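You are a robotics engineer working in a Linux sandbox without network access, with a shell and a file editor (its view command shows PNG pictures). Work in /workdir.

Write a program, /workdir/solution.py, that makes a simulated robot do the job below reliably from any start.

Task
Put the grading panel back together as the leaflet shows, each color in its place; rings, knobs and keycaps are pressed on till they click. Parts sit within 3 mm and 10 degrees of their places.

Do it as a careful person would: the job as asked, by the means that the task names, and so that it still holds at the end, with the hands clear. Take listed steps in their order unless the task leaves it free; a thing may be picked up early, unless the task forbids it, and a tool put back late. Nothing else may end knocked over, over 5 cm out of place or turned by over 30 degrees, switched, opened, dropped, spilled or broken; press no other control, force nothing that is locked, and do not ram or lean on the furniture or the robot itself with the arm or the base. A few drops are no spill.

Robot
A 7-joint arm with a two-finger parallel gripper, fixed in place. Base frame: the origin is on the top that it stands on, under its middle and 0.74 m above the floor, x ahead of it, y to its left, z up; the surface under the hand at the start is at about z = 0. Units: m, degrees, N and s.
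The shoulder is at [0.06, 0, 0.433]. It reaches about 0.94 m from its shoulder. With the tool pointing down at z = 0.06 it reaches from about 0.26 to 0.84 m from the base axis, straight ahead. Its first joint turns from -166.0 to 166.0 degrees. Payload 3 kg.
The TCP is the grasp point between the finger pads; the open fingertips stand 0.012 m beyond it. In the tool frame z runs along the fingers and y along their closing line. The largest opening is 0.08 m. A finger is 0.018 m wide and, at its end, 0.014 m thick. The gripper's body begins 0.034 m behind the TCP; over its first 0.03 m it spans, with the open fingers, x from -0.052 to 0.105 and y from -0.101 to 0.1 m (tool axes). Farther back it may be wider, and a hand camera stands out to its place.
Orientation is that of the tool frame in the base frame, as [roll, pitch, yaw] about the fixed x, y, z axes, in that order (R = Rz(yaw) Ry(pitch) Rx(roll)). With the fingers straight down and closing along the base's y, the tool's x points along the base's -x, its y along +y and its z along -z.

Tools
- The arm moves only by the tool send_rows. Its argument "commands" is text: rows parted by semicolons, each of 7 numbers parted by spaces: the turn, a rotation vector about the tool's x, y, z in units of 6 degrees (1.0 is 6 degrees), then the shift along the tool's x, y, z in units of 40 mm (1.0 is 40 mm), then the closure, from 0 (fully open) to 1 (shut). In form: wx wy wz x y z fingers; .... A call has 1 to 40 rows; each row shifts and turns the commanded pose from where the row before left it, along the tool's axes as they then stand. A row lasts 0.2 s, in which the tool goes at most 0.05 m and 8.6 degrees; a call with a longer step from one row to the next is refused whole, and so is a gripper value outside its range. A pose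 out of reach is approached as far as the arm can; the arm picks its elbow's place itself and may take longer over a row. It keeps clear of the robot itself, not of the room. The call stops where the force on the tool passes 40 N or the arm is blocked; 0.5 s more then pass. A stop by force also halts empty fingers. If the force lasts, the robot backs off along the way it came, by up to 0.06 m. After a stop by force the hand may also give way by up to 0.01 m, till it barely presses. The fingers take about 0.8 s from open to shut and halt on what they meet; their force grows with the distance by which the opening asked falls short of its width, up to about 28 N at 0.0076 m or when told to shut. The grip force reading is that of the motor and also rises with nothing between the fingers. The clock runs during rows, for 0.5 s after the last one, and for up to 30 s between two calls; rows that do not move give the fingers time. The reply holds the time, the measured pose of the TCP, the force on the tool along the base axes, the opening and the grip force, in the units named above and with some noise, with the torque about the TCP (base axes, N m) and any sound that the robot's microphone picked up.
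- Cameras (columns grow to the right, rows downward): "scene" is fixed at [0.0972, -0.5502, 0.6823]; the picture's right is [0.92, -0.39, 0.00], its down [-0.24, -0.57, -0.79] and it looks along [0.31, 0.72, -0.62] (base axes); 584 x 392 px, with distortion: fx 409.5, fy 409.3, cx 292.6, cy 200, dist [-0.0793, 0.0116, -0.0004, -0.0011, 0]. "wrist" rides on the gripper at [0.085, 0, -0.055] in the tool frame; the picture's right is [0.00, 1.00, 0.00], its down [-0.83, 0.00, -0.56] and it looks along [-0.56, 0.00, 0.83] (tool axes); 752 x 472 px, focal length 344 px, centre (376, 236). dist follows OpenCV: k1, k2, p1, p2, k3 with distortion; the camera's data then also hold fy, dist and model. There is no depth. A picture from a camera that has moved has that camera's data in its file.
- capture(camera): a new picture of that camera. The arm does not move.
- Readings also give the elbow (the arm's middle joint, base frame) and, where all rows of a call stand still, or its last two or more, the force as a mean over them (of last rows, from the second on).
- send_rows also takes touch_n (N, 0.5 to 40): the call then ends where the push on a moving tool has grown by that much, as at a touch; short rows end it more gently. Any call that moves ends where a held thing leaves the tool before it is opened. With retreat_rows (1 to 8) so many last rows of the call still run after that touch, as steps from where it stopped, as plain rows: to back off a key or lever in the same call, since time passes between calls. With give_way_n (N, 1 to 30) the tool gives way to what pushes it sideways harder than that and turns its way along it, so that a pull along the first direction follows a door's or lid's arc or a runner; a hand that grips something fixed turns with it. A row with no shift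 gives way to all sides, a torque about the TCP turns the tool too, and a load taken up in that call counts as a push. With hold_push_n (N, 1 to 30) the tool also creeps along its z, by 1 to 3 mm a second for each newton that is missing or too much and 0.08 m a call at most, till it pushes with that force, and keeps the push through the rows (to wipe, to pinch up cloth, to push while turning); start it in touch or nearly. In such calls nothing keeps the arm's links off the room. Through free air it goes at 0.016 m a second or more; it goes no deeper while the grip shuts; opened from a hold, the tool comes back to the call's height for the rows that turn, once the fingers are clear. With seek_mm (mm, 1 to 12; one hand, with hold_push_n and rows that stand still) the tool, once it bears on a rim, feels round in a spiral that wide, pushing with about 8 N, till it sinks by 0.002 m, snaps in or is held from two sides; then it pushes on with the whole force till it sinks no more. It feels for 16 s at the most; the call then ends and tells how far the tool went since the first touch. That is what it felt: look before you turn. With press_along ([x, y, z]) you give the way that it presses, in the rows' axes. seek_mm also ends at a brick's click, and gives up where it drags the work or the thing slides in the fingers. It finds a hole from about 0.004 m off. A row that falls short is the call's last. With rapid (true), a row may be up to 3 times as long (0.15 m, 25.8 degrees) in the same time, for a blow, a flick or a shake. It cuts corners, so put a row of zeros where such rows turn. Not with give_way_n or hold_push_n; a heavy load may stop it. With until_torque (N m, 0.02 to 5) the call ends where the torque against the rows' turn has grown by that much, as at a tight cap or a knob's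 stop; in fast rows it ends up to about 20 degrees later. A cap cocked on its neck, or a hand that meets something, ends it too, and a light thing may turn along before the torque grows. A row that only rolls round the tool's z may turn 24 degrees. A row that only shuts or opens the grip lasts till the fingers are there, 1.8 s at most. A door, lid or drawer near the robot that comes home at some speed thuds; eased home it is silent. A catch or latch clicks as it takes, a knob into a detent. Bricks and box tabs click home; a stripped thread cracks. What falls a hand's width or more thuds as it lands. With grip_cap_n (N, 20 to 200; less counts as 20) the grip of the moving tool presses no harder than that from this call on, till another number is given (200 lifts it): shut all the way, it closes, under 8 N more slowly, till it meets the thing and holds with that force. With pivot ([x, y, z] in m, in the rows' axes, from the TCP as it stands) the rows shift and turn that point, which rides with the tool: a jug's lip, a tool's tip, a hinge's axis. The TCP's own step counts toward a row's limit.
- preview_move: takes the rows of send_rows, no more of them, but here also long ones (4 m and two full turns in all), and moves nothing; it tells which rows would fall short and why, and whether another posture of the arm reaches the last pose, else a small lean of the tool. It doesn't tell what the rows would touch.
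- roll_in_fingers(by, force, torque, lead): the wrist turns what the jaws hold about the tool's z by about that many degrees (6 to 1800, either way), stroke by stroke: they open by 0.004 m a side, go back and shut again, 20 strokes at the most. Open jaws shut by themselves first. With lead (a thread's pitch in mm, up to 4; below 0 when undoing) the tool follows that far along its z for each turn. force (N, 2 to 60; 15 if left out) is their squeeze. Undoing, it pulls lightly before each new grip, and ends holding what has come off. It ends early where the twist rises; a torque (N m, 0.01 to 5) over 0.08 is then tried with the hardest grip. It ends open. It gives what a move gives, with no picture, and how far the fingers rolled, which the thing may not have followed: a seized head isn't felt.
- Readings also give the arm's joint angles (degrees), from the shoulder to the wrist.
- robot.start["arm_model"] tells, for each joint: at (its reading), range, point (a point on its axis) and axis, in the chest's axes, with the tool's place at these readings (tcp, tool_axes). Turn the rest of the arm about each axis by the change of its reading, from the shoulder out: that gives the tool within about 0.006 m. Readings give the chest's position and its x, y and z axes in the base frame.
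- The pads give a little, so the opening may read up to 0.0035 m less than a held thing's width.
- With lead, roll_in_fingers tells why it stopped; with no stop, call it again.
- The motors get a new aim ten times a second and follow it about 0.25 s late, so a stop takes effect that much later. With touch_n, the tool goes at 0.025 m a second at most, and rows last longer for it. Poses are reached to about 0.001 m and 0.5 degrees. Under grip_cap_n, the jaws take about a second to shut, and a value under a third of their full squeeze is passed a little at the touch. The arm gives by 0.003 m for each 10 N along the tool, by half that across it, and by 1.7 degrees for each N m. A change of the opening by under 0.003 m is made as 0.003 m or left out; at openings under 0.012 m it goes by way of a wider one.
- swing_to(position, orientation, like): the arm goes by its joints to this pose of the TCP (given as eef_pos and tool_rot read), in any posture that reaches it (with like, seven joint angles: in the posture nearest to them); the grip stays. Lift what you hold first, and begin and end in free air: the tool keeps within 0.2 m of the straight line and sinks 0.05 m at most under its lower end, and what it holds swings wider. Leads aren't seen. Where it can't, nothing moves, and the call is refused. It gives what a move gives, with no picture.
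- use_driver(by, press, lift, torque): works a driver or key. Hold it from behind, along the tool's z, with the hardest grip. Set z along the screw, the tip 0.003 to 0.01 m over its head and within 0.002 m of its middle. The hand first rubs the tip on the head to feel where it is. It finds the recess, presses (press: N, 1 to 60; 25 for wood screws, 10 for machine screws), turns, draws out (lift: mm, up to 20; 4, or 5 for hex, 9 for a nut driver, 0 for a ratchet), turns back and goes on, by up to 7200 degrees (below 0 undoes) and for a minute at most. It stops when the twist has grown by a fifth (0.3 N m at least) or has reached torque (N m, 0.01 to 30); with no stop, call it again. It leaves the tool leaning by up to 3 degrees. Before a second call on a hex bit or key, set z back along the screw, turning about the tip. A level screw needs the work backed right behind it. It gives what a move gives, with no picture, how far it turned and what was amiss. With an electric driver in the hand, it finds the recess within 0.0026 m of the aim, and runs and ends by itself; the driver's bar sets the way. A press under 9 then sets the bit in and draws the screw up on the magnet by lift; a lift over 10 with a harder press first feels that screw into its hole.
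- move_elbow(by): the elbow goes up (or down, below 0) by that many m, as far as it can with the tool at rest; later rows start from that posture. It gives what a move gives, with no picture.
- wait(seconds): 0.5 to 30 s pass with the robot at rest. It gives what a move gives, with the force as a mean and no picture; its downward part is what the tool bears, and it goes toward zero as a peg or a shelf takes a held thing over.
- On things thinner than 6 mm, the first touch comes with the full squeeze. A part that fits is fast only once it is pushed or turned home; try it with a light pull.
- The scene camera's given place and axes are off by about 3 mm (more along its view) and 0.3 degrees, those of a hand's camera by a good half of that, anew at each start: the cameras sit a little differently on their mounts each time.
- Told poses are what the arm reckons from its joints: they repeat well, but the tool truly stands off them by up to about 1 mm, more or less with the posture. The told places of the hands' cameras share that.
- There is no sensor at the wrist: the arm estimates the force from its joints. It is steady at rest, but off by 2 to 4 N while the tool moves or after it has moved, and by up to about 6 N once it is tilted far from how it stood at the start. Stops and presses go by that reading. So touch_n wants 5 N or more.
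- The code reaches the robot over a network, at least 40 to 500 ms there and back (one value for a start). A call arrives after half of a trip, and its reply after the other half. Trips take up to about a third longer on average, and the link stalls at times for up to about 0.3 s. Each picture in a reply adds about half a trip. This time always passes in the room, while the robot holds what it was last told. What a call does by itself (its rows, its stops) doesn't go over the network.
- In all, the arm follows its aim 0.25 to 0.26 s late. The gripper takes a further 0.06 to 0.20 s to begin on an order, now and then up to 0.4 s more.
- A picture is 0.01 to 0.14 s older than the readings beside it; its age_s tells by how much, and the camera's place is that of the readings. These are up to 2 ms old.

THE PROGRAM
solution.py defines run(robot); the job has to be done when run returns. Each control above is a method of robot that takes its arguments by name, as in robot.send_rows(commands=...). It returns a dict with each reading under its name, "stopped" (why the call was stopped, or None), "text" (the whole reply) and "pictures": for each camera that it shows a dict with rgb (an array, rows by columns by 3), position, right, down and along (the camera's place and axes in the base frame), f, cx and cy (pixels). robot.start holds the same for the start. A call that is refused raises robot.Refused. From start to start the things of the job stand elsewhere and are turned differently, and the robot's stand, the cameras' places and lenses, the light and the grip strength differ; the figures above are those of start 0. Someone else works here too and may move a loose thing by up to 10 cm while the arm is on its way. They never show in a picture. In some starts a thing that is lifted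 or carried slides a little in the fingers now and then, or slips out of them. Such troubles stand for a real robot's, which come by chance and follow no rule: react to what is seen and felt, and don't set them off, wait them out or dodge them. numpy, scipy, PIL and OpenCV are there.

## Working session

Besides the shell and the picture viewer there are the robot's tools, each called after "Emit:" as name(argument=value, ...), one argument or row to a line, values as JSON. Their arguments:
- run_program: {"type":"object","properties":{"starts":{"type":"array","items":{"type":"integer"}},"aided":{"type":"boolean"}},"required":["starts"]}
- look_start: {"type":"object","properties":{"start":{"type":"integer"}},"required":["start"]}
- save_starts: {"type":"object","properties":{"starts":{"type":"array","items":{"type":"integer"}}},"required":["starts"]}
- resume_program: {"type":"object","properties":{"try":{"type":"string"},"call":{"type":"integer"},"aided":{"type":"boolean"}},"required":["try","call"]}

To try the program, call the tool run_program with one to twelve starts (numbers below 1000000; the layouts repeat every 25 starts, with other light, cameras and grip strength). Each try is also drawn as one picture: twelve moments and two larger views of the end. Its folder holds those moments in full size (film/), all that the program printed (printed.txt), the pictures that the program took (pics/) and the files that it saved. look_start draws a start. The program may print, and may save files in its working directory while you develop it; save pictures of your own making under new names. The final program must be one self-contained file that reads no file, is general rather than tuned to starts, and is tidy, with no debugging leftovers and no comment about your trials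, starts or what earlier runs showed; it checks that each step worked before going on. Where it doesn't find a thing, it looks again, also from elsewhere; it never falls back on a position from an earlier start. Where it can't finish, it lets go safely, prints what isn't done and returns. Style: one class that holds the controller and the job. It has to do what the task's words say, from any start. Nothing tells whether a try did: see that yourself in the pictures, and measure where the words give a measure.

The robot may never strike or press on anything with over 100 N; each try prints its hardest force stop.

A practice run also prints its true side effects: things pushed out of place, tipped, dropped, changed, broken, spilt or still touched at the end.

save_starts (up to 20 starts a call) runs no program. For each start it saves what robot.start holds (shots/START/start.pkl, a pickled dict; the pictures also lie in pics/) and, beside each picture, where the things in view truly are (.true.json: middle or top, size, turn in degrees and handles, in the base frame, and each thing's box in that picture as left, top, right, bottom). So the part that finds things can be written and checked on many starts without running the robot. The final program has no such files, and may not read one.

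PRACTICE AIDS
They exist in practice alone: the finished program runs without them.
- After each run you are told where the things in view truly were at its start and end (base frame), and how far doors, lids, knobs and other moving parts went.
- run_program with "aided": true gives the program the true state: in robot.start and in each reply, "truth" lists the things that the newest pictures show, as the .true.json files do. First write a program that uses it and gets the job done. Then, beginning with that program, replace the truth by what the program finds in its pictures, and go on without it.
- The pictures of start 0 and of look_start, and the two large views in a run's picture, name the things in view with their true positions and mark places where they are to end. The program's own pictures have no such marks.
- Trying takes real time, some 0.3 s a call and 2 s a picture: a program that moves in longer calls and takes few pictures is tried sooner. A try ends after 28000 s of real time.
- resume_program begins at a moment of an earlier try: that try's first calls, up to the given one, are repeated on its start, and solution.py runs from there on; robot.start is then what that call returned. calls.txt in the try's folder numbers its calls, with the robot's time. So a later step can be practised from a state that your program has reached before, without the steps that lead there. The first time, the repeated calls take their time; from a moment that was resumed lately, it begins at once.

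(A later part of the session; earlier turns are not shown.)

```bash
cd /workdir; cat src/c_see.py
```

```text
    # ---------------------------------------------------------------- pictures

    def make_view(self, picture):
        """Wraps a picture of the hand camera together with the tool's pose in it."""
        rgb = np.ascontiguousarray(picture["rgb"], np.uint8)
        told = camera_axes(picture)
        view = Record(rgb=rgb, told_origin=np.array(picture["position"], float), told_axes=told,
                      focal=picture["f"], centre=np.array([picture["cx"], picture["cy"]]) - 0.5,
                      tones=cv2.GaussianBlur(tones(rgb), (0, 0), 0.8),
                      colours=cv2.GaussianBlur(opponents(rgb), (0, 0), 0.8),
                      free=np.ones(rgb.shape[:2], np.float32))
        view.tool_axes = told @ self.mount_axes.T
        view.tool = view.told_origin - view.tool_axes @ self.mount_place
        self.correct(view, self.mount_error)
        for side in (-1, 1):
            self.blank(view, view.free, finger_points(self.state["opening"], side)
                       @ view.tool_axes.T + view.tool)
        self.blank(view, view.free, box_points(PLATE, 0.02))
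        return view

    def look(self):
        return self.make_view(self.robot.capture(camera="wrist")["pictures"]["wrist"])

    @staticmethod
    def correct(view, error):
        """Moves the camera by an error of its mount, given in mm and degrees."""
        view.origin = view.told_origin + view.told_axes @ error[:3] / 1000
        view.axes = view.told_axes @ turn(error[3:], 1.0)

    @staticmethod
    def blank(view, mask, points):
        """Clears the pixels that a convex body covers."""
        points = points[(points - view.origin) @ view.axes[:, 2] > 0.01]
        if len(points):
            hull = cv2.convexHull(np.round(project(view, points)).astype(np.int32))
            cv2.fillConvexPoly(mask, hull, 0)
            cv2.polylines(mask, [hull], True, 0, 3)

    # ---------------------------------------------------------------- the panel

    @staticmethod
    def on_panel(panel, uv, height=PANEL_TOP):
        """Base-frame points of a panel (x, y, z of its foot, yaw), from places on it."""
        uv = np.asarray(uv, float)
        return (panel[:3] + uv[..., :1] * heading(panel[3]) + uv[..., 1:] * heading(panel[3] + 90)
                + height * UP)

    def panel_uv(self, points):
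        return ((points - self.panel[:3]) @ turn(UP, self.panel[3]))[..., :2]

    def seated_part(self, seat, panel=None):
        """The part of a seat as it stands once it is home."""
        panel = self.panel if panel is None else panel
        kind = KINDS[seat.kind]
        return Record(kind=seat.kind, colour=seat.colour, axes=turn(UP, panel[3]),
                      centre=self.on_panel(panel, seat.uv, kind.seated + kind.height / 2))

    @staticmethod
    def mark_pattern(form, u, v):
        """Where a mark has ink, and the surroundings that it is matched in."""
        radius = np.hypot(u, v)
        if form == "circle":
            return abs(radius - 0.0115) < 0.0013, abs(radius - 0.0116) < 0.0027
        if form == "bar":
            return (abs(u) < 0.0093) & (abs(v) < 0.0014), (abs(u) < 0.012) & (abs(v) < 0.0028)
        return (radius < 0.0035) & (radius > (0.0023 if form == "loop" else -1)), radius < 0.005

    def panel_drawing(self, pitch):
        """The panel from above in its present state, with a strip of table round it."""
        half = PANEL_HALF + 0.012
        u, v = np.meshgrid(*[np.arange(-h, h, 0.001) + 0.0005 for h in half])
        image = np.full(u.shape + (3,), 130, np.float32)
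        image[(abs(u) < PANEL_HALF[0]) & (abs(v) < PANEL_HALF[1])] = PAINT["panel"]
        for form, colour, (mu, mv) in MARKS:
            image[self.mark_pattern(form, u - mu, v - mv)[0]] = PAINT[colour]
            if form != "loop" and mv > 0:
                lower = 0.019 if form == "circle" else 0.005
                image[(abs(u - mu) < 0.009) & (abs(v - mv + lower) < 0.002)] = 125
        for seat in sorted(self.seats, key=lambda seat: seat.kind != "ring"):
            radius = np.hypot(u - seat.uv[0], v - seat.uv[1])
            if seat.done:
                image[radius < KINDS[seat.kind].width / 2] = PAINT[seat.colour]
            elif seat.kind != "ring":
                image[radius < (0.018 if seat.kind == "ball" else 0.004)] = (
                    35 if seat.kind == "ball" else 170)
        size = tuple(int(n) for n in np.round(2 * half / pitch))
        return tones(cv2.resize(image, size, interpolation=cv2.INTER_AREA))

    def match_drawing(self, view, middle, span, yaws, pitch):
        """The best (score, panel pose) for each yaw, in a square round middle."""
        drawing = cv2.GaussianBlur(self.panel_drawing(pitch), (0, 0), 0.8)
        image = cv2.GaussianBlur(view.tones, (0, 0), pitch / 0.0025)
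        mean = image.mean((0, 1))
        image = (image - mean) * view.free[..., None]
        ticks = np.arange(-span, span, pitch) + pitch / 2
        grid = np.stack(np.meshgrid(ticks, ticks), -1)
        found = []
        for yaw in yaws:
            frame = np.array([middle[0], middle[1], 0.0, yaw])
            flat = sample(image, project(view, self.on_panel(frame, grid)))
            flat[::2, ::2] += 0.05
            _, score, _, corner = cv2.minMaxLoc(cv2.matchTemplate(flat, drawing, cv2.TM_CCOEFF_NORMED))
            uv = (np.array(corner) + np.array(drawing.shape[1::-1]) / 2) * pitch - span
            found.append((score, np.r_[self.on_panel(frame, uv, 0.0), yaw]))
        return sorted(found, key=lambda item: -item[0])

    def search_panel(self, view):
        """Looks for the panel anywhere in a picture; true if its print was found."""
        middle = on_level(view, view.centre, PANEL_TOP)
        tried = []
        for _, rough in self.match_drawing(view, middle, 0.56, range(0, 360, 5), 0.004):
            if any(abs(wrap(rough[3] - yaw)) < 12 for yaw in tried):
                continue
            tried.append(rough[3])
            _, guess = self.match_drawing(view, rough, 0.19, rough[3] + np.arange(-5, 6), 0.0015)[0]
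            if self.track_panel(view, 8, guess):
                return True
            if len(tried) == 4:
                break
        return False

    def match_marks(self, view, panel, reach):
        """The places of the visible marks on the panel and their pixels."""
        free = view.free.copy()
        for seat in self.seats:
            if seat.done:
                self.blank(view, free, self.body(self.seated_part(seat, panel)))
            elif seat.kind in ("knob", "keycap"):
                half, top = POSTS[seat.kind]
                post = np.vstack([rim(half, PANEL_TOP), rim(half, top)])
                self.blank(view, free, post + self.on_panel(panel, seat.uv, 0.0))
        if self.held:
            self.blank(view, free, self.body(self.carried(view)))
        pitch = 0.0004
        margin = int(reach / pitch)
        places, pixels = [], []
        for form, colour, uv in MARKS:
            half = {"circle": 37, "bar": 31}.get(form, 13) + margin
            ticks = np.arange(-half, half + 1) * pitch
            grid = np.stack(np.meshgrid(ticks, ticks), -1)
            inner = (slice(margin, -margin),) * 2
            lookup = project(view, self.on_panel(panel, grid + uv))
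            ink, around = self.mark_pattern(form, *np.moveaxis(grid[inner], -1, 0))
            mask = around & (sample(free, lookup[inner]) > 0.99)
            if mask.sum() < (0.45 if form == "circle" else 0.6) * around.sum():
                continue
            patch = sample(view.tones, lookup) @ (tones(PAINT[colour]) - tones(PAINT["panel"]))
            pixel = np.linalg.norm(self.on_panel(panel, uv) - view.origin) / view.focal
            pattern = cv2.GaussianBlur(ink.astype(np.float32), (0, 0), max(1.0, pixel / pitch))
            scores = np.nan_to_num(cv2.matchTemplate(
                patch, pattern, cv2.TM_CCOEFF_NORMED, mask=mask.astype(np.float32)), posinf=0.0)
            _, score, _, (i, j) = cv2.minMaxLoc(scores)
            if 0.72 < score <= 1.0 and 0 < min(i, j) and max(i, j) < 2 * margin:
                shift = np.array([i + vertex(*scores[j, i - 1:i + 2]),
                                  j + vertex(*scores[j - 1:j + 2, i])]) - margin
                places.append(uv)
                pixels.append(project(view, self.on_panel(panel, uv + shift * pitch)))
        return np.reshape(places, (-1, 2)), np.reshape(pixels, (-1, 2))

    def track_panel(self, view, needed, guess=None):
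        """Refines the panel's pose from its marks; true if enough of them agree."""
        panel = self.panel if guess is None else guess
        scale = np.array([0.001, 0.001, 0.001, 0.5])
        for reach in (0.006, 0.002):
            places, pixels = self.match_marks(view, panel, reach)
            if len(places) < needed:
                return False

            def misses(step, start=panel, places=places, pixels=pixels):
                pose = start + step * scale
                seen = project(view, self.on_panel(pose, places)) - pixels
                return np.r_[seen.ravel(), (0.02, 0.02, 0.02, 0.3) * step, 300 * pose[2]]

            fit = least_squares(misses, np.zeros(4), loss="soft_l1", f_scale=0.4)
            panel = panel + fit.x * scale
        agreeing = np.linalg.norm(fit.fun[:pixels.size].reshape(-1, 2), axis=1) < 1.5
        if agreeing.sum() < max(needed, 0.6 * len(places)):
            return False
        self.panel = panel
        return True

    def fit_mount(self, sightings):
        """Solves for the small error of the camera's mount from (view, places, pixels) of the marks."""
        scale = np.array([0.001, 0.001, 0.001, 1.0])
        weights = np.array([0, 0, 0.5, 0, 0.3, 0.3, 0.3, 4, 4, 4])

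        def misses(x):
            for view, places, pixels in sightings:
                self.correct(view, x[4:])
                off = (project(view, self.on_panel(x[:4] * scale, places)) - pixels).ravel()
                yield off / (1 + (off / 0.8) ** 2) ** 0.25
            yield weights * x

        fit = least_squares(lambda x: np.concatenate(list(misses(x))), np.r_[self.panel / scale, self.mount_error])
        self.panel, self.mount_error = fit.x[:4] * scale, fit.x[4:]

    # ---------------------------------------------------------------- the parts

    @staticmethod
    def body(part):
        """Points whose convex hull is the part."""
        kind = KINDS[part.kind]
        radius = kind.width / 2
        profile = kind.profile or [(radius * np.sin(a), radius * (1 - np.cos(a)))
                                   for a in np.linspace(0.2, np.pi - 0.2, 9)]
        points = [rim(half, z - kind.height / 2, part.kind == "keycap") for half, z in profile]
        return np.vstack(points) @ part.axes.T + part.centre

    def outline(self, view, part):
        """Points on the edges that a part shows, and the outward normals of their images."""
        kind = KINDS[part.kind]
        loops = []
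        if part.kind == "ball":
            sight = part.centre - view.origin
            share = kind.width / 2 / np.linalg.norm(sight)
            across = unit(np.cross(sight, view.axes[:, 0]))
            frame = np.stack([across, np.cross(unit(sight), across), unit(sight)])
            loops.append(part.centre + rim(np.sqrt(1 - share ** 2), -share) @ frame * kind.width / 2)
        else:
            upright = (view.origin - part.centre) @ part.axes[:, 2] > kind.height
            pale = part.colour in ("white", "silver")
            if not (pale and upright):
                points = self.body(part)
                hull = cv2.convexHull(project(view, points).astype(np.float32), returnPoints=False)
                loops.append(points[hull[:, 0]])
            else:
                loops += [rim(half, z - kind.height / 2) @ part.axes.T + part.centre for half, z in kind.faces]
        points, normals = [], []
        for loop in loops:
            loop = np.vstack([loop, loop[:1]])
            arc = np.r_[0, np.cumsum(np.linalg.norm(np.diff(project(view, loop), axis=0), axis=1))]
            spots = [np.stack([np.interp((np.arange(40) + at) / 40 * arc[-1], arc, coordinate)
                               for coordinate in loop.T], 1) for at in (0.2, 0.5, 0.8)]
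            before, pixels, after = (project(view, spot) for spot in spots)
            normal = unit((after - before)[:, ::-1] * (1, -1))
            points.append(spots[1])
            normals.append(normal * np.sign(np.sum(normal * (pixels - pixels.mean(0)))))
        return np.vstack(points), np.vstack(normals)

    def find_edges(self, view, part, reach):
        """For each visible outline point, the offset and strength of the edge beside it, and how well it fits."""
        points, normals = self.outline(view, part)
        pixels = project(view, points)
        shown = sample(view.free, pixels[None])[0] > 0.99
        if part.kind == "ball":
            foot = part.centre - 0.012 * UP
            shown &= np.linalg.norm(on_level(view, pixels, foot[2]) - foot, axis=1) > 0.016
        steps = np.arange(-2 * reach - 2, 2 * reach + 3) / 2
        lines = pixels[:, None] + steps[:, None] * normals[:, None]
        along = (normals[:, ::-1] * (1, -1))[:, None]
        profiles = sum(sample(view.colours, lines + k * along) for k in (-1, 0, 1)) / 3
        slopes = (profiles[:, 2:] - profiles[:, :-2]) / (profiles[..., :1].mean(1, keepdims=True) + 25)
        coloured = part.colour in HUES.get(part.kind, ())
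        strength = np.linalg.norm(slopes * ((0.3, 1, 1) if coloured else (1, 1, 1)), axis=2)
        peaks = (strength[:, 1:-1] >= strength[:, 2:]) & (strength[:, 1:-1] >= strength[:, :-2])
        merit = peaks * np.minimum(strength[:, 1:-1], 0.08) * np.exp(-0.5 * (steps[2:-2] / reach) ** 2)
        rows, best = np.arange(len(points)), merit.argmax(1) + 1
        offsets = steps[best + 1] + vertex(*(strength[rows, best + k] for k in (-1, 0, 1))) / 2
        found = strength[rows, best] * (merit.max(1) > 0) * shown
        slack = max(0.7, 0.0004 * view.focal / np.linalg.norm(part.centre - view.origin))
        return Record(points=points, normals=normals, offsets=offsets, strength=found, shown=shown,
                      support=np.minimum(found / 0.03, 1) * np.exp(-0.5 * (offsets / slack) ** 2))

    def fit_part(self, views, part, freedoms, reaches=(4, 3, 2, 2)):
        """Fits a part to the edges in one or more pictures.

        A freedom is (shift, turn, spread): what one unit of it does to the part, and by how
        many units it may be off. A last freedom lets blur swell the outline. The result's
        quality is the share of the outline with an edge.
        """
        part = Record(kind=part.kind, colour=part.colour, centre=part.centre, axes=part.axes)
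        shifts, turns, spreads = (np.array(column, float) for column in zip(*freedoms, (NONE, NONE, SWELL)))
        total = np.zeros(len(spreads))
        for reach in reaches:
            columns = []
            for view in views:
                edges = self.find_edges(view, part, reach)
                motions = shifts[:, None] + np.cross(np.radians(turns)[:, None], edges.points - part.centre)
                moves = project(view, edges.points + motions) - project(view, edges.points)
                columns.append(((moves * edges.normals).sum(2).T, edges.offsets - total[-1], edges.strength))
            slopes, offsets, strength = map(np.concatenate, zip(*columns))
            slopes[:, -1] = 1
            step = np.zeros(len(spreads))
            for tolerance in (reach, reach / 2, reach / 3):
                weights = strength / (strength + 0.04) / (1 + ((offsets - slopes @ step) / tolerance) ** 2) ** 2
                step = np.linalg.solve((slopes.T * weights) @ slopes + np.diag(spreads ** -2.0),
                                       (slopes.T * weights) @ offsets - total / spreads ** 2)
            total += step
            part.centre = part.centre + step @ shifts
            part.axes = turn(step @ turns, 1.0) @ part.axes
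        outlines = [self.find_edges(view, part, 3) for view in views]
        part.shown = np.mean([edges.shown.mean() for edges in outlines])
        part.quality = np.mean([edges.support.mean() for edges in outlines]) / max(part.shown, 0.6)
        return part

    def fit_loose(self, view, part, reaches):
        """Fits a resting part, which may slide, lie a little deeper, turn or, if it is a ring, tip."""
        freedoms = [((0.001, 0, 0), NONE, 20), ((0, 0.001, 0), NONE, 20),
                    (0.001 * unit(part.centre - view.origin), NONE, 3 if part.kind == "ring" else 1)]
        if part.kind == "keycap":
            freedoms.append((NONE, UP, 30))
        if part.kind == "ring":
            freedoms += [(NONE, axis, 5) for axis in np.eye(3)[:2]]
        fit = self.fit_part([view], part, freedoms, reaches)
        fit.centre = on_level(view, project(view, fit.centre), part.centre[2])
        return fit

    def trust(self, view, part):
        """How sure it is that a fitted part is a real one, and no print or piece of cable.

        A real part has its outline, plain ground round it and, if it is a ball, a shadow under it.
        Near where a part stands or stood, lines on the ground count less, as they may be its tray's rim.
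        """
        kind = KINDS[part.kind]
        pixels = project(view, np.vstack([self.body(part), part.centre + rim(0.42 * kind.width, -kind.height / 2)]))
        ways = rim(1.0, 0.0, count=48)[:, :2]
        border = pixels[(pixels @ ways.T).argmax(0)]
        scale = view.focal / np.linalg.norm(part.centre - view.origin)
        around = np.stack([border + ways * (2.5 + scale * gap) for gap in (0.002, 0.005, 0.008, 0.011)])
        shown = sample(view.free, around) > 0.99
        if shown.mean() < 0.5:
            return 0.0
        slopes = [(sample(view.tones, around + step) - sample(view.tones, around - step)) / 2 for step in np.eye(2)]
        clutter = np.percentile(np.linalg.norm(np.dstack(slopes), axis=2)[shown], 80)
        in_tray = any(np.linalg.norm(other.centre - part.centre) < 0.09
                      for other in self.free_spots + [other for other in self.parts if other.sure])
        trust = part.quality * np.interp(clutter, (0.035, 0.07), (1.0, 0.62 if in_tray else 0.4))
        if part.kind == "ball":
            foot = part.centre - kind.height / 2 * UP
            pixels = project(view, self.outline(view, part)[0])
            pixels += 2.0 * unit(pixels - pixels.mean(0))
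            nearest = np.argsort(np.linalg.norm(on_level(view, pixels, foot[2]) - foot, axis=1))[:8]
            shadow = (np.median(sample(view.tones, around)[shown][:, 0])
                      - np.median(sample(view.tones, pixels[None, nearest])[0, :, 0]))
            trust *= np.interp(shadow, (0.05, 0.2), (0.4, 1.0))
        return trust

    @staticmethod
    def shade(view, part):
        """The colour of a part's face and of what lies round it."""
        kind = KINDS[part.kind]
        spread = 0.75 if part.kind == "ring" else 0.5
        lift = 0.0 if part.kind == "ball" else kind.height / 2
        face = part.centre + rim(spread * kind.width / 2, lift)
        ground = part.centre + rim(kind.width / 2 + 0.018, -kind.height / 2)
        colours = []
        for points in (face, ground):
            pixels = project(view, points)[None]
            shown = sample(view.free, pixels)[0] > 0.99
            values = sample(view.rgb, pixels)[0][shown]
            colours.append(np.median(values, axis=0) if len(values) else np.ones(3))
        return colours

    def name_colour(self, view, part):
        """The colour of a fitted part, or None if no such part has it."""
        face, ground = self.shade(view, part)
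        hue, saturation, _ = cv2.cvtColor(np.float32(face)[None, None], cv2.COLOR_RGB2HSV)[0, 0]
        part.lightness = face.mean() / max(ground.mean(), 1.0)
        if saturation > 0.33 and part.kind in HUES:
            hues = {**HUES["knob"], **HUES["keycap"]}
            colour = min(hues, key=lambda name: abs(wrap(hues[name] - hue)))
            return colour if colour in HUES[part.kind] else None
        if part.kind == "ball" and (saturation < 0.33 or part.lightness < 0.5):
            return "grey"
        if saturation < 0.33 and part.kind == "ring":
            return "silver"
        return "white" if part.kind == "knob" and part.lightness > 1.05 else None

    @staticmethod
    def colour_guesses(view, floor):
        """Rough places of coloured knobs and keycaps, from patches of their hues."""
        hsv = cv2.cvtColor(cv2.GaussianBlur(view.rgb, (0, 0), 1).astype(np.float32), cv2.COLOR_RGB2HSV)
        vivid = (hsv[..., 1] > 0.36) & (hsv[..., 2] > 25) & (view.free > 0)
        names = [(kind, colour) for kind in HUES for colour in HUES[kind]]
        nearest = np.argmin([abs(wrap(hsv[..., 0] - HUES[kind][colour])) for kind, colour in names], 0)
        for index, (kind, colour) in enumerate(names):
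            mask = cv2.morphologyEx(np.uint8(vivid & (nearest == index)), cv2.MORPH_OPEN, np.ones((3, 3)))
            _, _, stats, middles = cv2.connectedComponentsWithStats(mask)
            for area, pixel in zip(stats[1:, cv2.CC_STAT_AREA], middles[1:]):
                centre = on_level(view, pixel, floor + KINDS[kind].height / 2)
                depth = (centre - view.origin) @ view.axes[:, 2]
                if 0.3 < area / (0.02 * view.focal / depth) ** 2 < 3.0:
                    yield [Record(kind=kind, colour=colour, centre=centre, axes=turn(UP, yaw))
                           for yaw in ((0, 22, 45, 67) if kind == "keycap" else (0,))]

    @staticmethod
    def round_guesses(view, kind, floor):
        """Rough places of balls, rings or white knobs, from the circles that they show."""
        image = cv2.GaussianBlur(view.tones, (0, 0), 0.8)
        slopes = (cv2.Sobel(image, cv2.CV_32F, 1, 0) + 1j * cv2.Sobel(image, cv2.CV_32F, 0, 1)) / 8
        energy = (abs(slopes) ** 2).sum(2)
        doubled = (slopes ** 2).sum(2) / (energy + 0.007 ** 2) * view.free
        field = np.float32(np.dstack([doubled.real, doubled.imag]))
        busy = cv2.blur(np.float32(energy / (energy + 0.04 ** 2)), (5, 5))
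        shape = KINDS[kind]
        radii, height = ([shape.width / 2], shape.height / 2) if kind == "ball" else (
            [half for half, _ in shape.faces], shape.faces[0][1])
        pixels = np.float32(np.stack(np.meshgrid(*[np.arange(0, n, 2) for n in busy.shape[::-1]]), -1))
        centres = on_level(view, pixels, floor + height)
        sight = centres - view.origin
        axes, spokes = np.eye(3)[:2], np.float32(rim(1.0, 0.0, count=20))
        if kind == "ball":
            across = unit(np.cross(sight, UP))
            axes, spokes = [across, np.cross(unit(sight), across)], spokes[spokes[:, 1] < 0.7]
        a, b = (np.float32(project(view, centres + 0.001 * axis) - pixels) * 1000 for axis in axes)
        scores = np.zeros(pixels.shape[:2], np.float32)
        for cos, sin, _ in spokes:
            spoke = a * cos + b * sin
            x, y = np.moveaxis(unit(b * cos - a * sin), -1, 0)
            for radius in radii:
                value = sample(field, pixels + radius * spoke)
                scores -= (value[..., 0] * (x * x - y * y) + value[..., 1] * 2 * x * y) / len(radii)
            scores -= 0.6 * sample(busy, pixels + (radii[0] + 0.01) * spoke)
        scores *= (np.linalg.norm(sight, axis=2) < 0.7) / len(spokes)
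        peaks = (scores == cv2.dilate(scores, np.ones((3, 3)))) & (scores > 0.3)
        colour = {"ball": "grey", "ring": "silver", "knob": "white"}[kind]
        for index in np.argsort(-scores[peaks])[:25]:
            centre = centres[peaks][index] + (shape.height / 2 - height) * UP
            yield [Record(kind=kind, colour=colour, centre=centre, axes=np.eye(3))]

    def detect(self, view):
        """The loose parts in a picture, the surest first."""
        wanted = {(seat.kind, seat.colour) for seat in self.seats if not seat.done}
        guesses = [([part], (8, 5, 3, 2, 2) if np.linalg.norm(part.centre - view.origin) < 0.2 else (3, 2, 2))
                   for part in self.parts if sample(view.free, project(view, part.centre)[None, None]) > 0.99]
        guesses += [(starts, (4, 3, 2, 2)) for starts in self.colour_guesses(view, TRAY_FLOOR)]
        for kind, colours in (("ball", ("black", "grey", "white")), ("ring", ("silver",)), ("knob", ("white",))):
            if any((kind, colour) in wanted for colour in colours):
                guesses += [(starts, (2, 2, 2)) for starts in self.round_guesses(view, kind, TRAY_FLOOR)]
        fits = []
        for starts, reaches in guesses:
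            if self.on_table(starts[0].centre) and np.linalg.norm(starts[0].centre - view.origin) < 0.7:
                fit = max((self.fit_loose(view, start, reaches) for start in starts), key=lambda fit: fit.quality)
                colour = fit.quality > 0.45 and fit.shown > 0.5 and self.name_colour(view, fit)
                if colour == fit.colour or (colour and fit.kind == "ball"):
                    fit.trust = self.trust(view, fit)
                    fits.append(fit)
        found = []
        for fit in sorted(fits, key=lambda fit: -fit.trust):
            if fit.trust > 0.3 and not any(self.overlap(fit, other) for other in found):
                found.append(fit)
        return found

    def detect_ring(self, views, known):
        """A ring other than the known ones, at any height and slant, in the first picture and two more."""
        freedoms = [(0.001 * axis, NONE, 15) for axis in np.eye(3)] + [(NONE, axis, 20) for axis in np.eye(3)[:2]]
        tips = [np.eye(3)] + [turn(heading(bearing), 25) for bearing in range(0, 360, 60)]
        for floor in (TRAY_RIM, PANEL_TOP + 0.006):
            for [guess] in islice(self.round_guesses(views[0], "ring", floor), 6):
                starts = [Record(kind="ring", colour="silver", centre=guess.centre, axes=axes) for axes in tips]
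                fits = [self.fit_part(views[:1], start, freedoms, (6, 4, 3, 2)) for start in starts]
                for rough in sorted(fits, key=lambda fit: -fit.quality)[:2]:
                    seeing = [view for view in views if self.in_sight(view, rough)]
                    if rough.quality > 0.55 and len(seeing) > 2:
                        fit = self.fit_part(seeing, rough, freedoms, (8, 5, 3, 2, 2))
                        if fit.quality > 0.62 and not any(self.same(fit, ring) for ring in known):
                            return fit
        return None

    def ground_lines(self, view, parts):
        """A map of the thin lines that a picture shows round the parts, with the camera's data."""
        free = view.free.copy()
        for part in parts:
            self.blank(view, free, self.body(part))
        lines = abs(cv2.Laplacian(view.tones[..., 0], cv2.CV_32F, ksize=3)) / 4 * cv2.erode(free, np.ones((3, 3)))
        return Record(lines=lines, origin=view.origin, axes=view.axes, centre=view.centre, focal=view.focal)

    @staticmethod
    def overlap(part, other, margin=0.0):
        room = 0.4 * (KINDS[part.kind].width + KINDS[other.kind].width) + margin
        return np.linalg.norm((part.centre - other.centre)[:2]) < room

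    def in_sight(self, view, part):
        """Whether a picture would show all of a part, from near enough."""
        sight = part.centre - view.origin
        border = project(view, part.centre + 1.2 * (self.body(part) - part.centre))
        return (np.linalg.norm(sight) < 0.65 and unit(sight)[2] < -0.55
                and sample(view.free, border[None]).min() > 0.99)

    def on_table(self, point):
        """Whether a loose part could rest on the table at this point."""
        if polar(point)[0] > 1.0 or (np.all(point[:2] > np.add(PLATE[0][:2], 0.02))
                                     and np.all(point[:2] < np.subtract(PLATE[1][:2], 0.02))):
            return False
        return self.panel is None or np.any(abs(self.panel_uv(point)) > PANEL_HALF)
```

```bash
cd /workdir; cat src/d_search.py src/e_plan.py
```

```text
    # ---------------------------------------------------------------- looking round

    def scan(self, around):
        """Yields pictures from high up that cover the table, beginning near a point.

        Each scan takes them from other places than the one before.
        """
        offset = wrap(11.0 * self.scans, 25)
        self.scans += 1
        targets = [(SHOULDER + distance * heading(bearing + offset))[:2]
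                   for distance, step in ((0.22, 30), (0.52, 25), (0.72, 25)) for bearing in range(-75, 76, step)]
        last = around[:2]
        while targets:
            ways = np.linalg.norm(targets - around[:2], axis=1) + 0.4 * np.linalg.norm(targets - last, axis=1)
            last = targets.pop(ways.argmin())
            self.swing(lookout(last))
            if not self.held and self.closure < 1:
                self.set_opening(0.0)
            yield self.look()

    def search_table(self, around):
        if not any(self.search_panel(view) for _ in range(2) for view in self.scan(around)):
            raise RuntimeError("the panel was not found")

    def panel_views(self, twists):
        """Yields pictures from over the panel, from several sides, in which its pose was found."""
        self.swing(lookout(self.panel))
        for twist in twists:
            yaw = polar(self.panel)[1] + twist
            pose = in_open(tool_pose(np.r_[self.panel[:2], 0.19] + 0.02 * heading(yaw), yaw, 12))
            if self.in_reach(self.route(pose)):
                self.travel(pose)
                view = self.look()
                if self.track_panel(view, 6) or self.search_panel(view):
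                    yield view

    def refind_panel(self):
        if not any(self.panel_views((180, 260, 100, 340))):
            self.search_table(self.panel)

    def calibrate(self):
        """Finds how the camera sits on the hand, from pictures of the panel from four sides."""
        sightings = [(view, *self.match_marks(view, self.panel, 0.002))
                     for view in self.panel_views((100, 180, 260, 340))]
        if len(sightings) < 2:
            raise RuntimeError("the panel was not seen well enough")
        self.fit_mount(sightings)
        for view, _, _ in sightings:
            self.note(view)

    def note(self, view):
        """Brings the list of loose parts up to date with a picture."""
        found, unseen, fits = [], self.parts, self.detect(view)
        ground = self.ground_lines(view, fits)
        for fit in fits:
            fit.ground, fit.origin, fit.range = ground, view.origin, np.linalg.norm(fit.centre - view.origin)
            part = next((part for part in unseen if self.same(part, fit)), None) or self.new_part()
            unseen = [other for other in unseen if other is not part]
            if fit.range < 1.3 * part.range:
                vars(part).update(vars(fit))
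            part.sightings = [fit] + [sighting for sighting in part.sightings[:5]
                                      if np.linalg.norm(sighting.origin - view.origin) > 0.04]
            part.sure = part.sure or self.confirmed(part)
            found.append(part)
        self.parts = found + [part for part in unseen if not self.in_sight(view, part)]
        self.name_balls()

    def name_balls(self):
        """Deals the colours of the empty wells out to the known balls by their lightness."""
        balls = [part for part in self.parts if part.kind == "ball" and part.sure]
        colours = [seat.colour for seat in self.steps[0] if not seat.done]
        seen = [np.median([sighting.lightness for sighting in ball.sightings]) for ball in balls]
        misfits = np.log(np.divide.outer(seen, [LIGHTNESS[colour] for colour in colours])) ** 2
        dealt = dict(zip(*linear_sum_assignment(misfits)))
        for index, ball in enumerate(balls):
            ball.colour = colours[dealt[index]] if index in dealt else "spare"

    @staticmethod
    def new_part(**known):
        return Record(**{"range": np.inf, "sure": False, "stray": False, "sightings": [], "failed_grips": [], **known})

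    @staticmethod
    def same(part, other):
        return (part.kind == other.kind and (part.kind == "ball" or part.colour == other.colour)
                and np.linalg.norm((part.centre - other.centre)[:2]) < 0.01)

    @staticmethod
    def confirmed(part):
        """Whether good sightings from well apart put a part on the table, unlike a print on the leaflet."""
        normal, moment = 1e-6 * np.eye(3), np.zeros(3)
        for sighting in part.sightings:
            if sighting.trust > 0.4:
                ray = unit(sighting.centre - sighting.origin)
                weight = (np.eye(3) - np.outer(ray, ray)) / (0.0004 + 0.0015 * sighting.range) ** 2
                normal += weight
                moment += weight @ (sighting.centre - part.centre)
        rise, doubt = np.linalg.solve(normal, moment)[2], np.sqrt(np.linalg.inv(normal)[2, 2])
        return doubt < 0.005 and -0.012 < rise < 0.008

    def sure_parts(self, seat):
        """The confirmed loose parts that belong on a seat."""
        return [part for part in self.parts if part.sure and self.belongs(part, seat)]

    @staticmethod
    def belongs(part, seat):
        return (part.kind, part.colour) == (seat.kind, seat.colour)

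    def missing(self, seats):
        """Those of the seats for which too few parts are known."""
        return [seat for seat in seats
                if len(self.sure_parts(seat)) < sum(self.belongs(other, seat) for other in seats)]

    def survey(self, seats, around):
        """Looks over the table till a part for each of these seats is known."""
        views = self.scan(around)
        while self.missing(seats) and (view := next(views, None)):
            self.note(view)

    def find_stray(self):
        """Looks for a ring that has gone missing; returns it if it lies tipped or up on something."""
        seats = [seat for seat in self.steps[1] if not seat.done]
        known = self.sure_parts(seats[0]) + [self.seated_part(seat) for seat in self.steps[1] if seat.done]
        recent = []
        for view in self.scan(self.last_place) if self.missing(seats) else ():
            self.note(view)
            recent = [view] + recent[:7]
            ring = self.detect_ring(recent, known)
            if ring and ring.axes[2, 2] > np.cos(np.radians(6)) and ring.centre[2] < 0.015:
                break
            if ring:
                self.parts = [part for part in self.parts if not self.overlap(part, ring, -0.02)]
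                return self.new_part(**vars(ring), stray=True, failed_grips=self.stray_grips)
        return None

    # ---------------------------------------------------------------- planning grips

    @staticmethod
    def grip_pose(part, yaw, lean):
        """The pose at which the pads lie on a part's axis, the fingertips just over its foot."""
        kind = KINDS[part.kind]
        if part.kind == "keycap":
            yaw += wrap(np.degrees(np.arctan2(part.axes[1, 0], part.axes[0, 0])) - yaw, 90)
        pad = 0.009 * (np.cos(np.radians(lean)) + abs(np.sin(np.radians(lean))))
        return backed(tool_pose(part.centre + (kind.tips + pad - kind.height / 2) * UP, yaw, lean), 0.003)

    def standing_parts(self):
        """The loose parts that the hand has to keep clear of."""
        return [part for part in self.parts if part.sure or part.trust > 0.6]

    def obstacles(self, target):
        """Upright cylinders round what stands near a target, as rows of x, y, radius and top."""
        rows = [[*self.on_panel(self.panel, seat.uv)[:2], *POSTS[seat.kind]]
                for seat in self.seats if seat.kind in POSTS and not seat.done]
        for part in self.standing_parts() + [self.seated_part(seat) for seat in self.seats if seat.done]:
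            kind = KINDS[part.kind]
            radius = kind.width * (0.62 if part.kind == "keycap" else 0.5)
            rows.append([*part.centre[:2], radius, part.centre[2] + kind.height / 2])
        rows = np.reshape(rows, (-1, 4))
        distance = np.linalg.norm(rows[:, :2] - target.centre[:2], axis=1)
        return rows[(distance > 0.008) & (distance < 0.2)]

    def clearance(self, target, pose, gap):
        """The least room round the hand, open for a part, on its way in to a pose."""
        opening = KINDS[target.kind].width + 2 * gap
        fingers = np.vstack([finger_points(opening, side, 0.006) for side in (-1, 1)])
        hand = np.vstack([box_points(box, 0.008) for box in HAND])
        points = np.vstack([fingers, hand]) @ pose.axes.T + pose.position
        way = np.vstack([points[::3] + step for step in (0.015 * UP, -0.03 * pose.axes[:, 2])] + [points])
        rooms = [off_plate(way), np.hypot(*(way[way[:, 2] > PLATE[0][2]] - SHOULDER).T[:2]).min() - TRUNK]
        low = points[points[:, 2] < 0.065]
        for x, y, radius, top in self.obstacles(target):
            rooms.append(np.maximum(np.hypot(low[:, 0] - x, low[:, 1] - y) - radius, low[:, 2] - top).min())
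        beside = (abs(self.panel_uv(points)) - PANEL_HALF).max(1)
        over_panel = np.maximum(beside, points[:, 2] - PANEL_TOP)
        rooms.append(over_panel.min() + 0.008 * (beside[0] < 0))
        rooms.append(min(over_panel[len(fingers):].min(), points[len(fingers):, 2].min() - TRAY_FLOOR))
        return min(rooms)

    def hidden(self, target, pose):
        """Whether the robot's plate would hide a target from the camera with the tool at a pose."""
        return off_plate(np.linspace(pose.position + pose.axes @ self.mount_place, target.centre, 30)) < 0.008

    def grips(self, target, gap, leans=LEANS, least_room=0.002):
        """The poses at which the hand has room to hold a part, the easiest first."""
        poses = []
        for lean in leans:
            for yaw in range(0, 360, 90 if target.kind == "keycap" else 15):
                pose = self.grip_pose(target, yaw, lean)
                if 80 < pose.twist < 375 and wrist_line(pose)[0] < 0.708 and cramp(pose) < 4:
                    room = self.clearance(target, pose, gap)
                    pose.target, pose.gap = target, gap
                    pose.cost = (abs(lean) / 10 + 0.5 * (lean < 0) + abs(pose.twist - 180) / 180
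                                 + max(0.0, 0.01 - room) / 0.004 + cramp(pose) + overhang(pose) / 0.015
                                 + self.hidden(target, pose) + 3 * self.hidden(target, backed(pose, HOVER)))
                    if room > least_room:
                        poses.append(pose)
        return sorted(poses, key=lambda pose: pose.cost)

    def reachable(self, pose):
        """Whether the arm gets to a grip by way of its hovering pose, with a little to spare."""
        if not hasattr(pose, "reachable"):
            pose.reachable = self.in_reach(self.route(backed(pose, HOVER)) + [
                shifted(pose, 0.015 * UP), pose, shifted(pose, -0.003 * UP)])
        return pose.reachable

    def pair(self, picks, places):
        """The easiest pick for which there is a place with the same lean."""
        pairs = [(pick, place) for pick in picks for place in places if pick.lean == place.lean]
        for pick, place in sorted(pairs, key=lambda pair: pair[0].cost + pair[1].cost):
            if self.reachable(pick) and self.reachable(place):
                return pick
        return None

    def roughness(self, part, yaw):
        """How strong a line, such as a tray's rim, runs where the fingers come down beside a part."""
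        kind = KINDS[part.kind]
        grounds = [sighting.ground for sighting in part.sightings if self.same(sighting, part)]
        if kind.tips > TRAY_RIM or not grounds:
            return 0.0
        along, out = np.meshgrid((-0.009, 0.0, 0.009), kind.width / 2 + np.arange(0.001, 0.022, 0.001))
        points = np.vstack([along[..., None] * heading(yaw) + out[..., None] * heading(yaw + side)
                            for side in (-90, 90)]) + np.r_[part.centre[:2], TRAY_RIM]
        return np.mean([sample(ground.lines, project(ground, points)).max() for ground in grounds])

    def pick_grips(self, part):
        """The poses for taking a loose part; those on rough ground or like one that has failed count as hard."""
        picks = (self.grips(part, PICK_GAP) or self.grips(part, RELEASE_GAP)
                 or self.grips(part, TIGHT_GAP, least_room=0.0))
        for pick in picks:
            pick.cost += np.interp(self.roughness(part, pick.yaw), (0.03, 0.07, 0.25), (0, 2, 3))
            pick.cost += 2 * sum(np.cos(np.radians(pick.yaw - grip.yaw)) ** 2 for grip in part.failed_grips)
        return picks

    def seat_grips(self, seat):
        """The poses for holding a part on its seat; steep leans only if nothing else reaches it."""
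        places = self.grips(self.seated_part(seat), RELEASE_GAP)
        gentle = [place for place in places if abs(place.lean) <= 28]
        return gentle if any(map(self.reachable, gentle)) else places

    def spot_grips(self, part, leans):
        """The poses for standing a part where an earlier one stood, best in easy reach and off the rims."""
        targets = [Record(kind=part.kind, colour=part.colour, axes=turn(UP, polar(spot.centre)[1]), by_rim=spot.by_rim,
                          centre=spot.centre + (KINDS[part.kind].height - KINDS[spot.kind].height) / 2 * UP)
                   for spot in self.free_spots if (spot.kind == "ball") == (part.kind == "ball")]
        targets = [target for target in targets if self.is_free(target)]
        easy = [target for target in targets if 0.25 < polar(target.centre)[0] < 0.72] or targets
        plain = [target for target in easy if not target.by_rim] or easy
        nearest = sorted(plain, key=lambda target: np.linalg.norm(target.centre - part.centre))[:4]
        return sorted((pose for target in nearest for pose in self.grips(target, PICK_GAP, leans)),
                      key=lambda pose: pose.cost)

    def plate_room(self, panel):
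        """How far, seen from above, the parts will stay off the robot's plate once they are seated."""
        points = np.vstack([self.body(self.seated_part(seat, panel)) for seat in self.seats])[:, :2]
        return np.maximum(PLATE[0][:2] - points, points - PLATE[1][:2]).max(1).min()

    def push_poses(self):
        """The poses beside the panel from which both fingers push it away from the plate, the best first.

        They are found as grips on a keycap that floats beside the edge, higher than a tray's rim.
        """
        poses = []
        for side, half in zip(self.panel[3] + np.arange(0, 360, 90), np.tile(PANEL_HALF, 2)):
            way = heading(side)
            gain = (self.plate_room(self.panel + np.r_[0.03 * way, 0]) - self.plate_room(self.panel)) / 0.03
            for along in (0.0, -0.03, 0.03, -0.06, 0.06) if gain > 0.3 else ():
                centre = self.panel[:3] - (half + PUSH_GAP + 0.009) * way + along * heading(side + 90) + 0.0185 * UP
                target = Record(kind="keycap", centre=centre, axes=turn(UP, side))
                for pose in self.grips(target, RELEASE_GAP) if self.is_free(target) else ():
                    pose.way, pose.gain, pose.cost = way, gain, pose.cost + abs(along) / 0.03 - 5 * gain
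                    if abs(pose.axes[:, 1] @ way) < 0.5:
                        poses.append(pose)
        return sorted(poses, key=lambda pose: pose.cost)

    def is_free(self, target):
        return self.on_table(target.centre) and not any(
            self.overlap(target, part, 0.01) for part in self.standing_parts())
```

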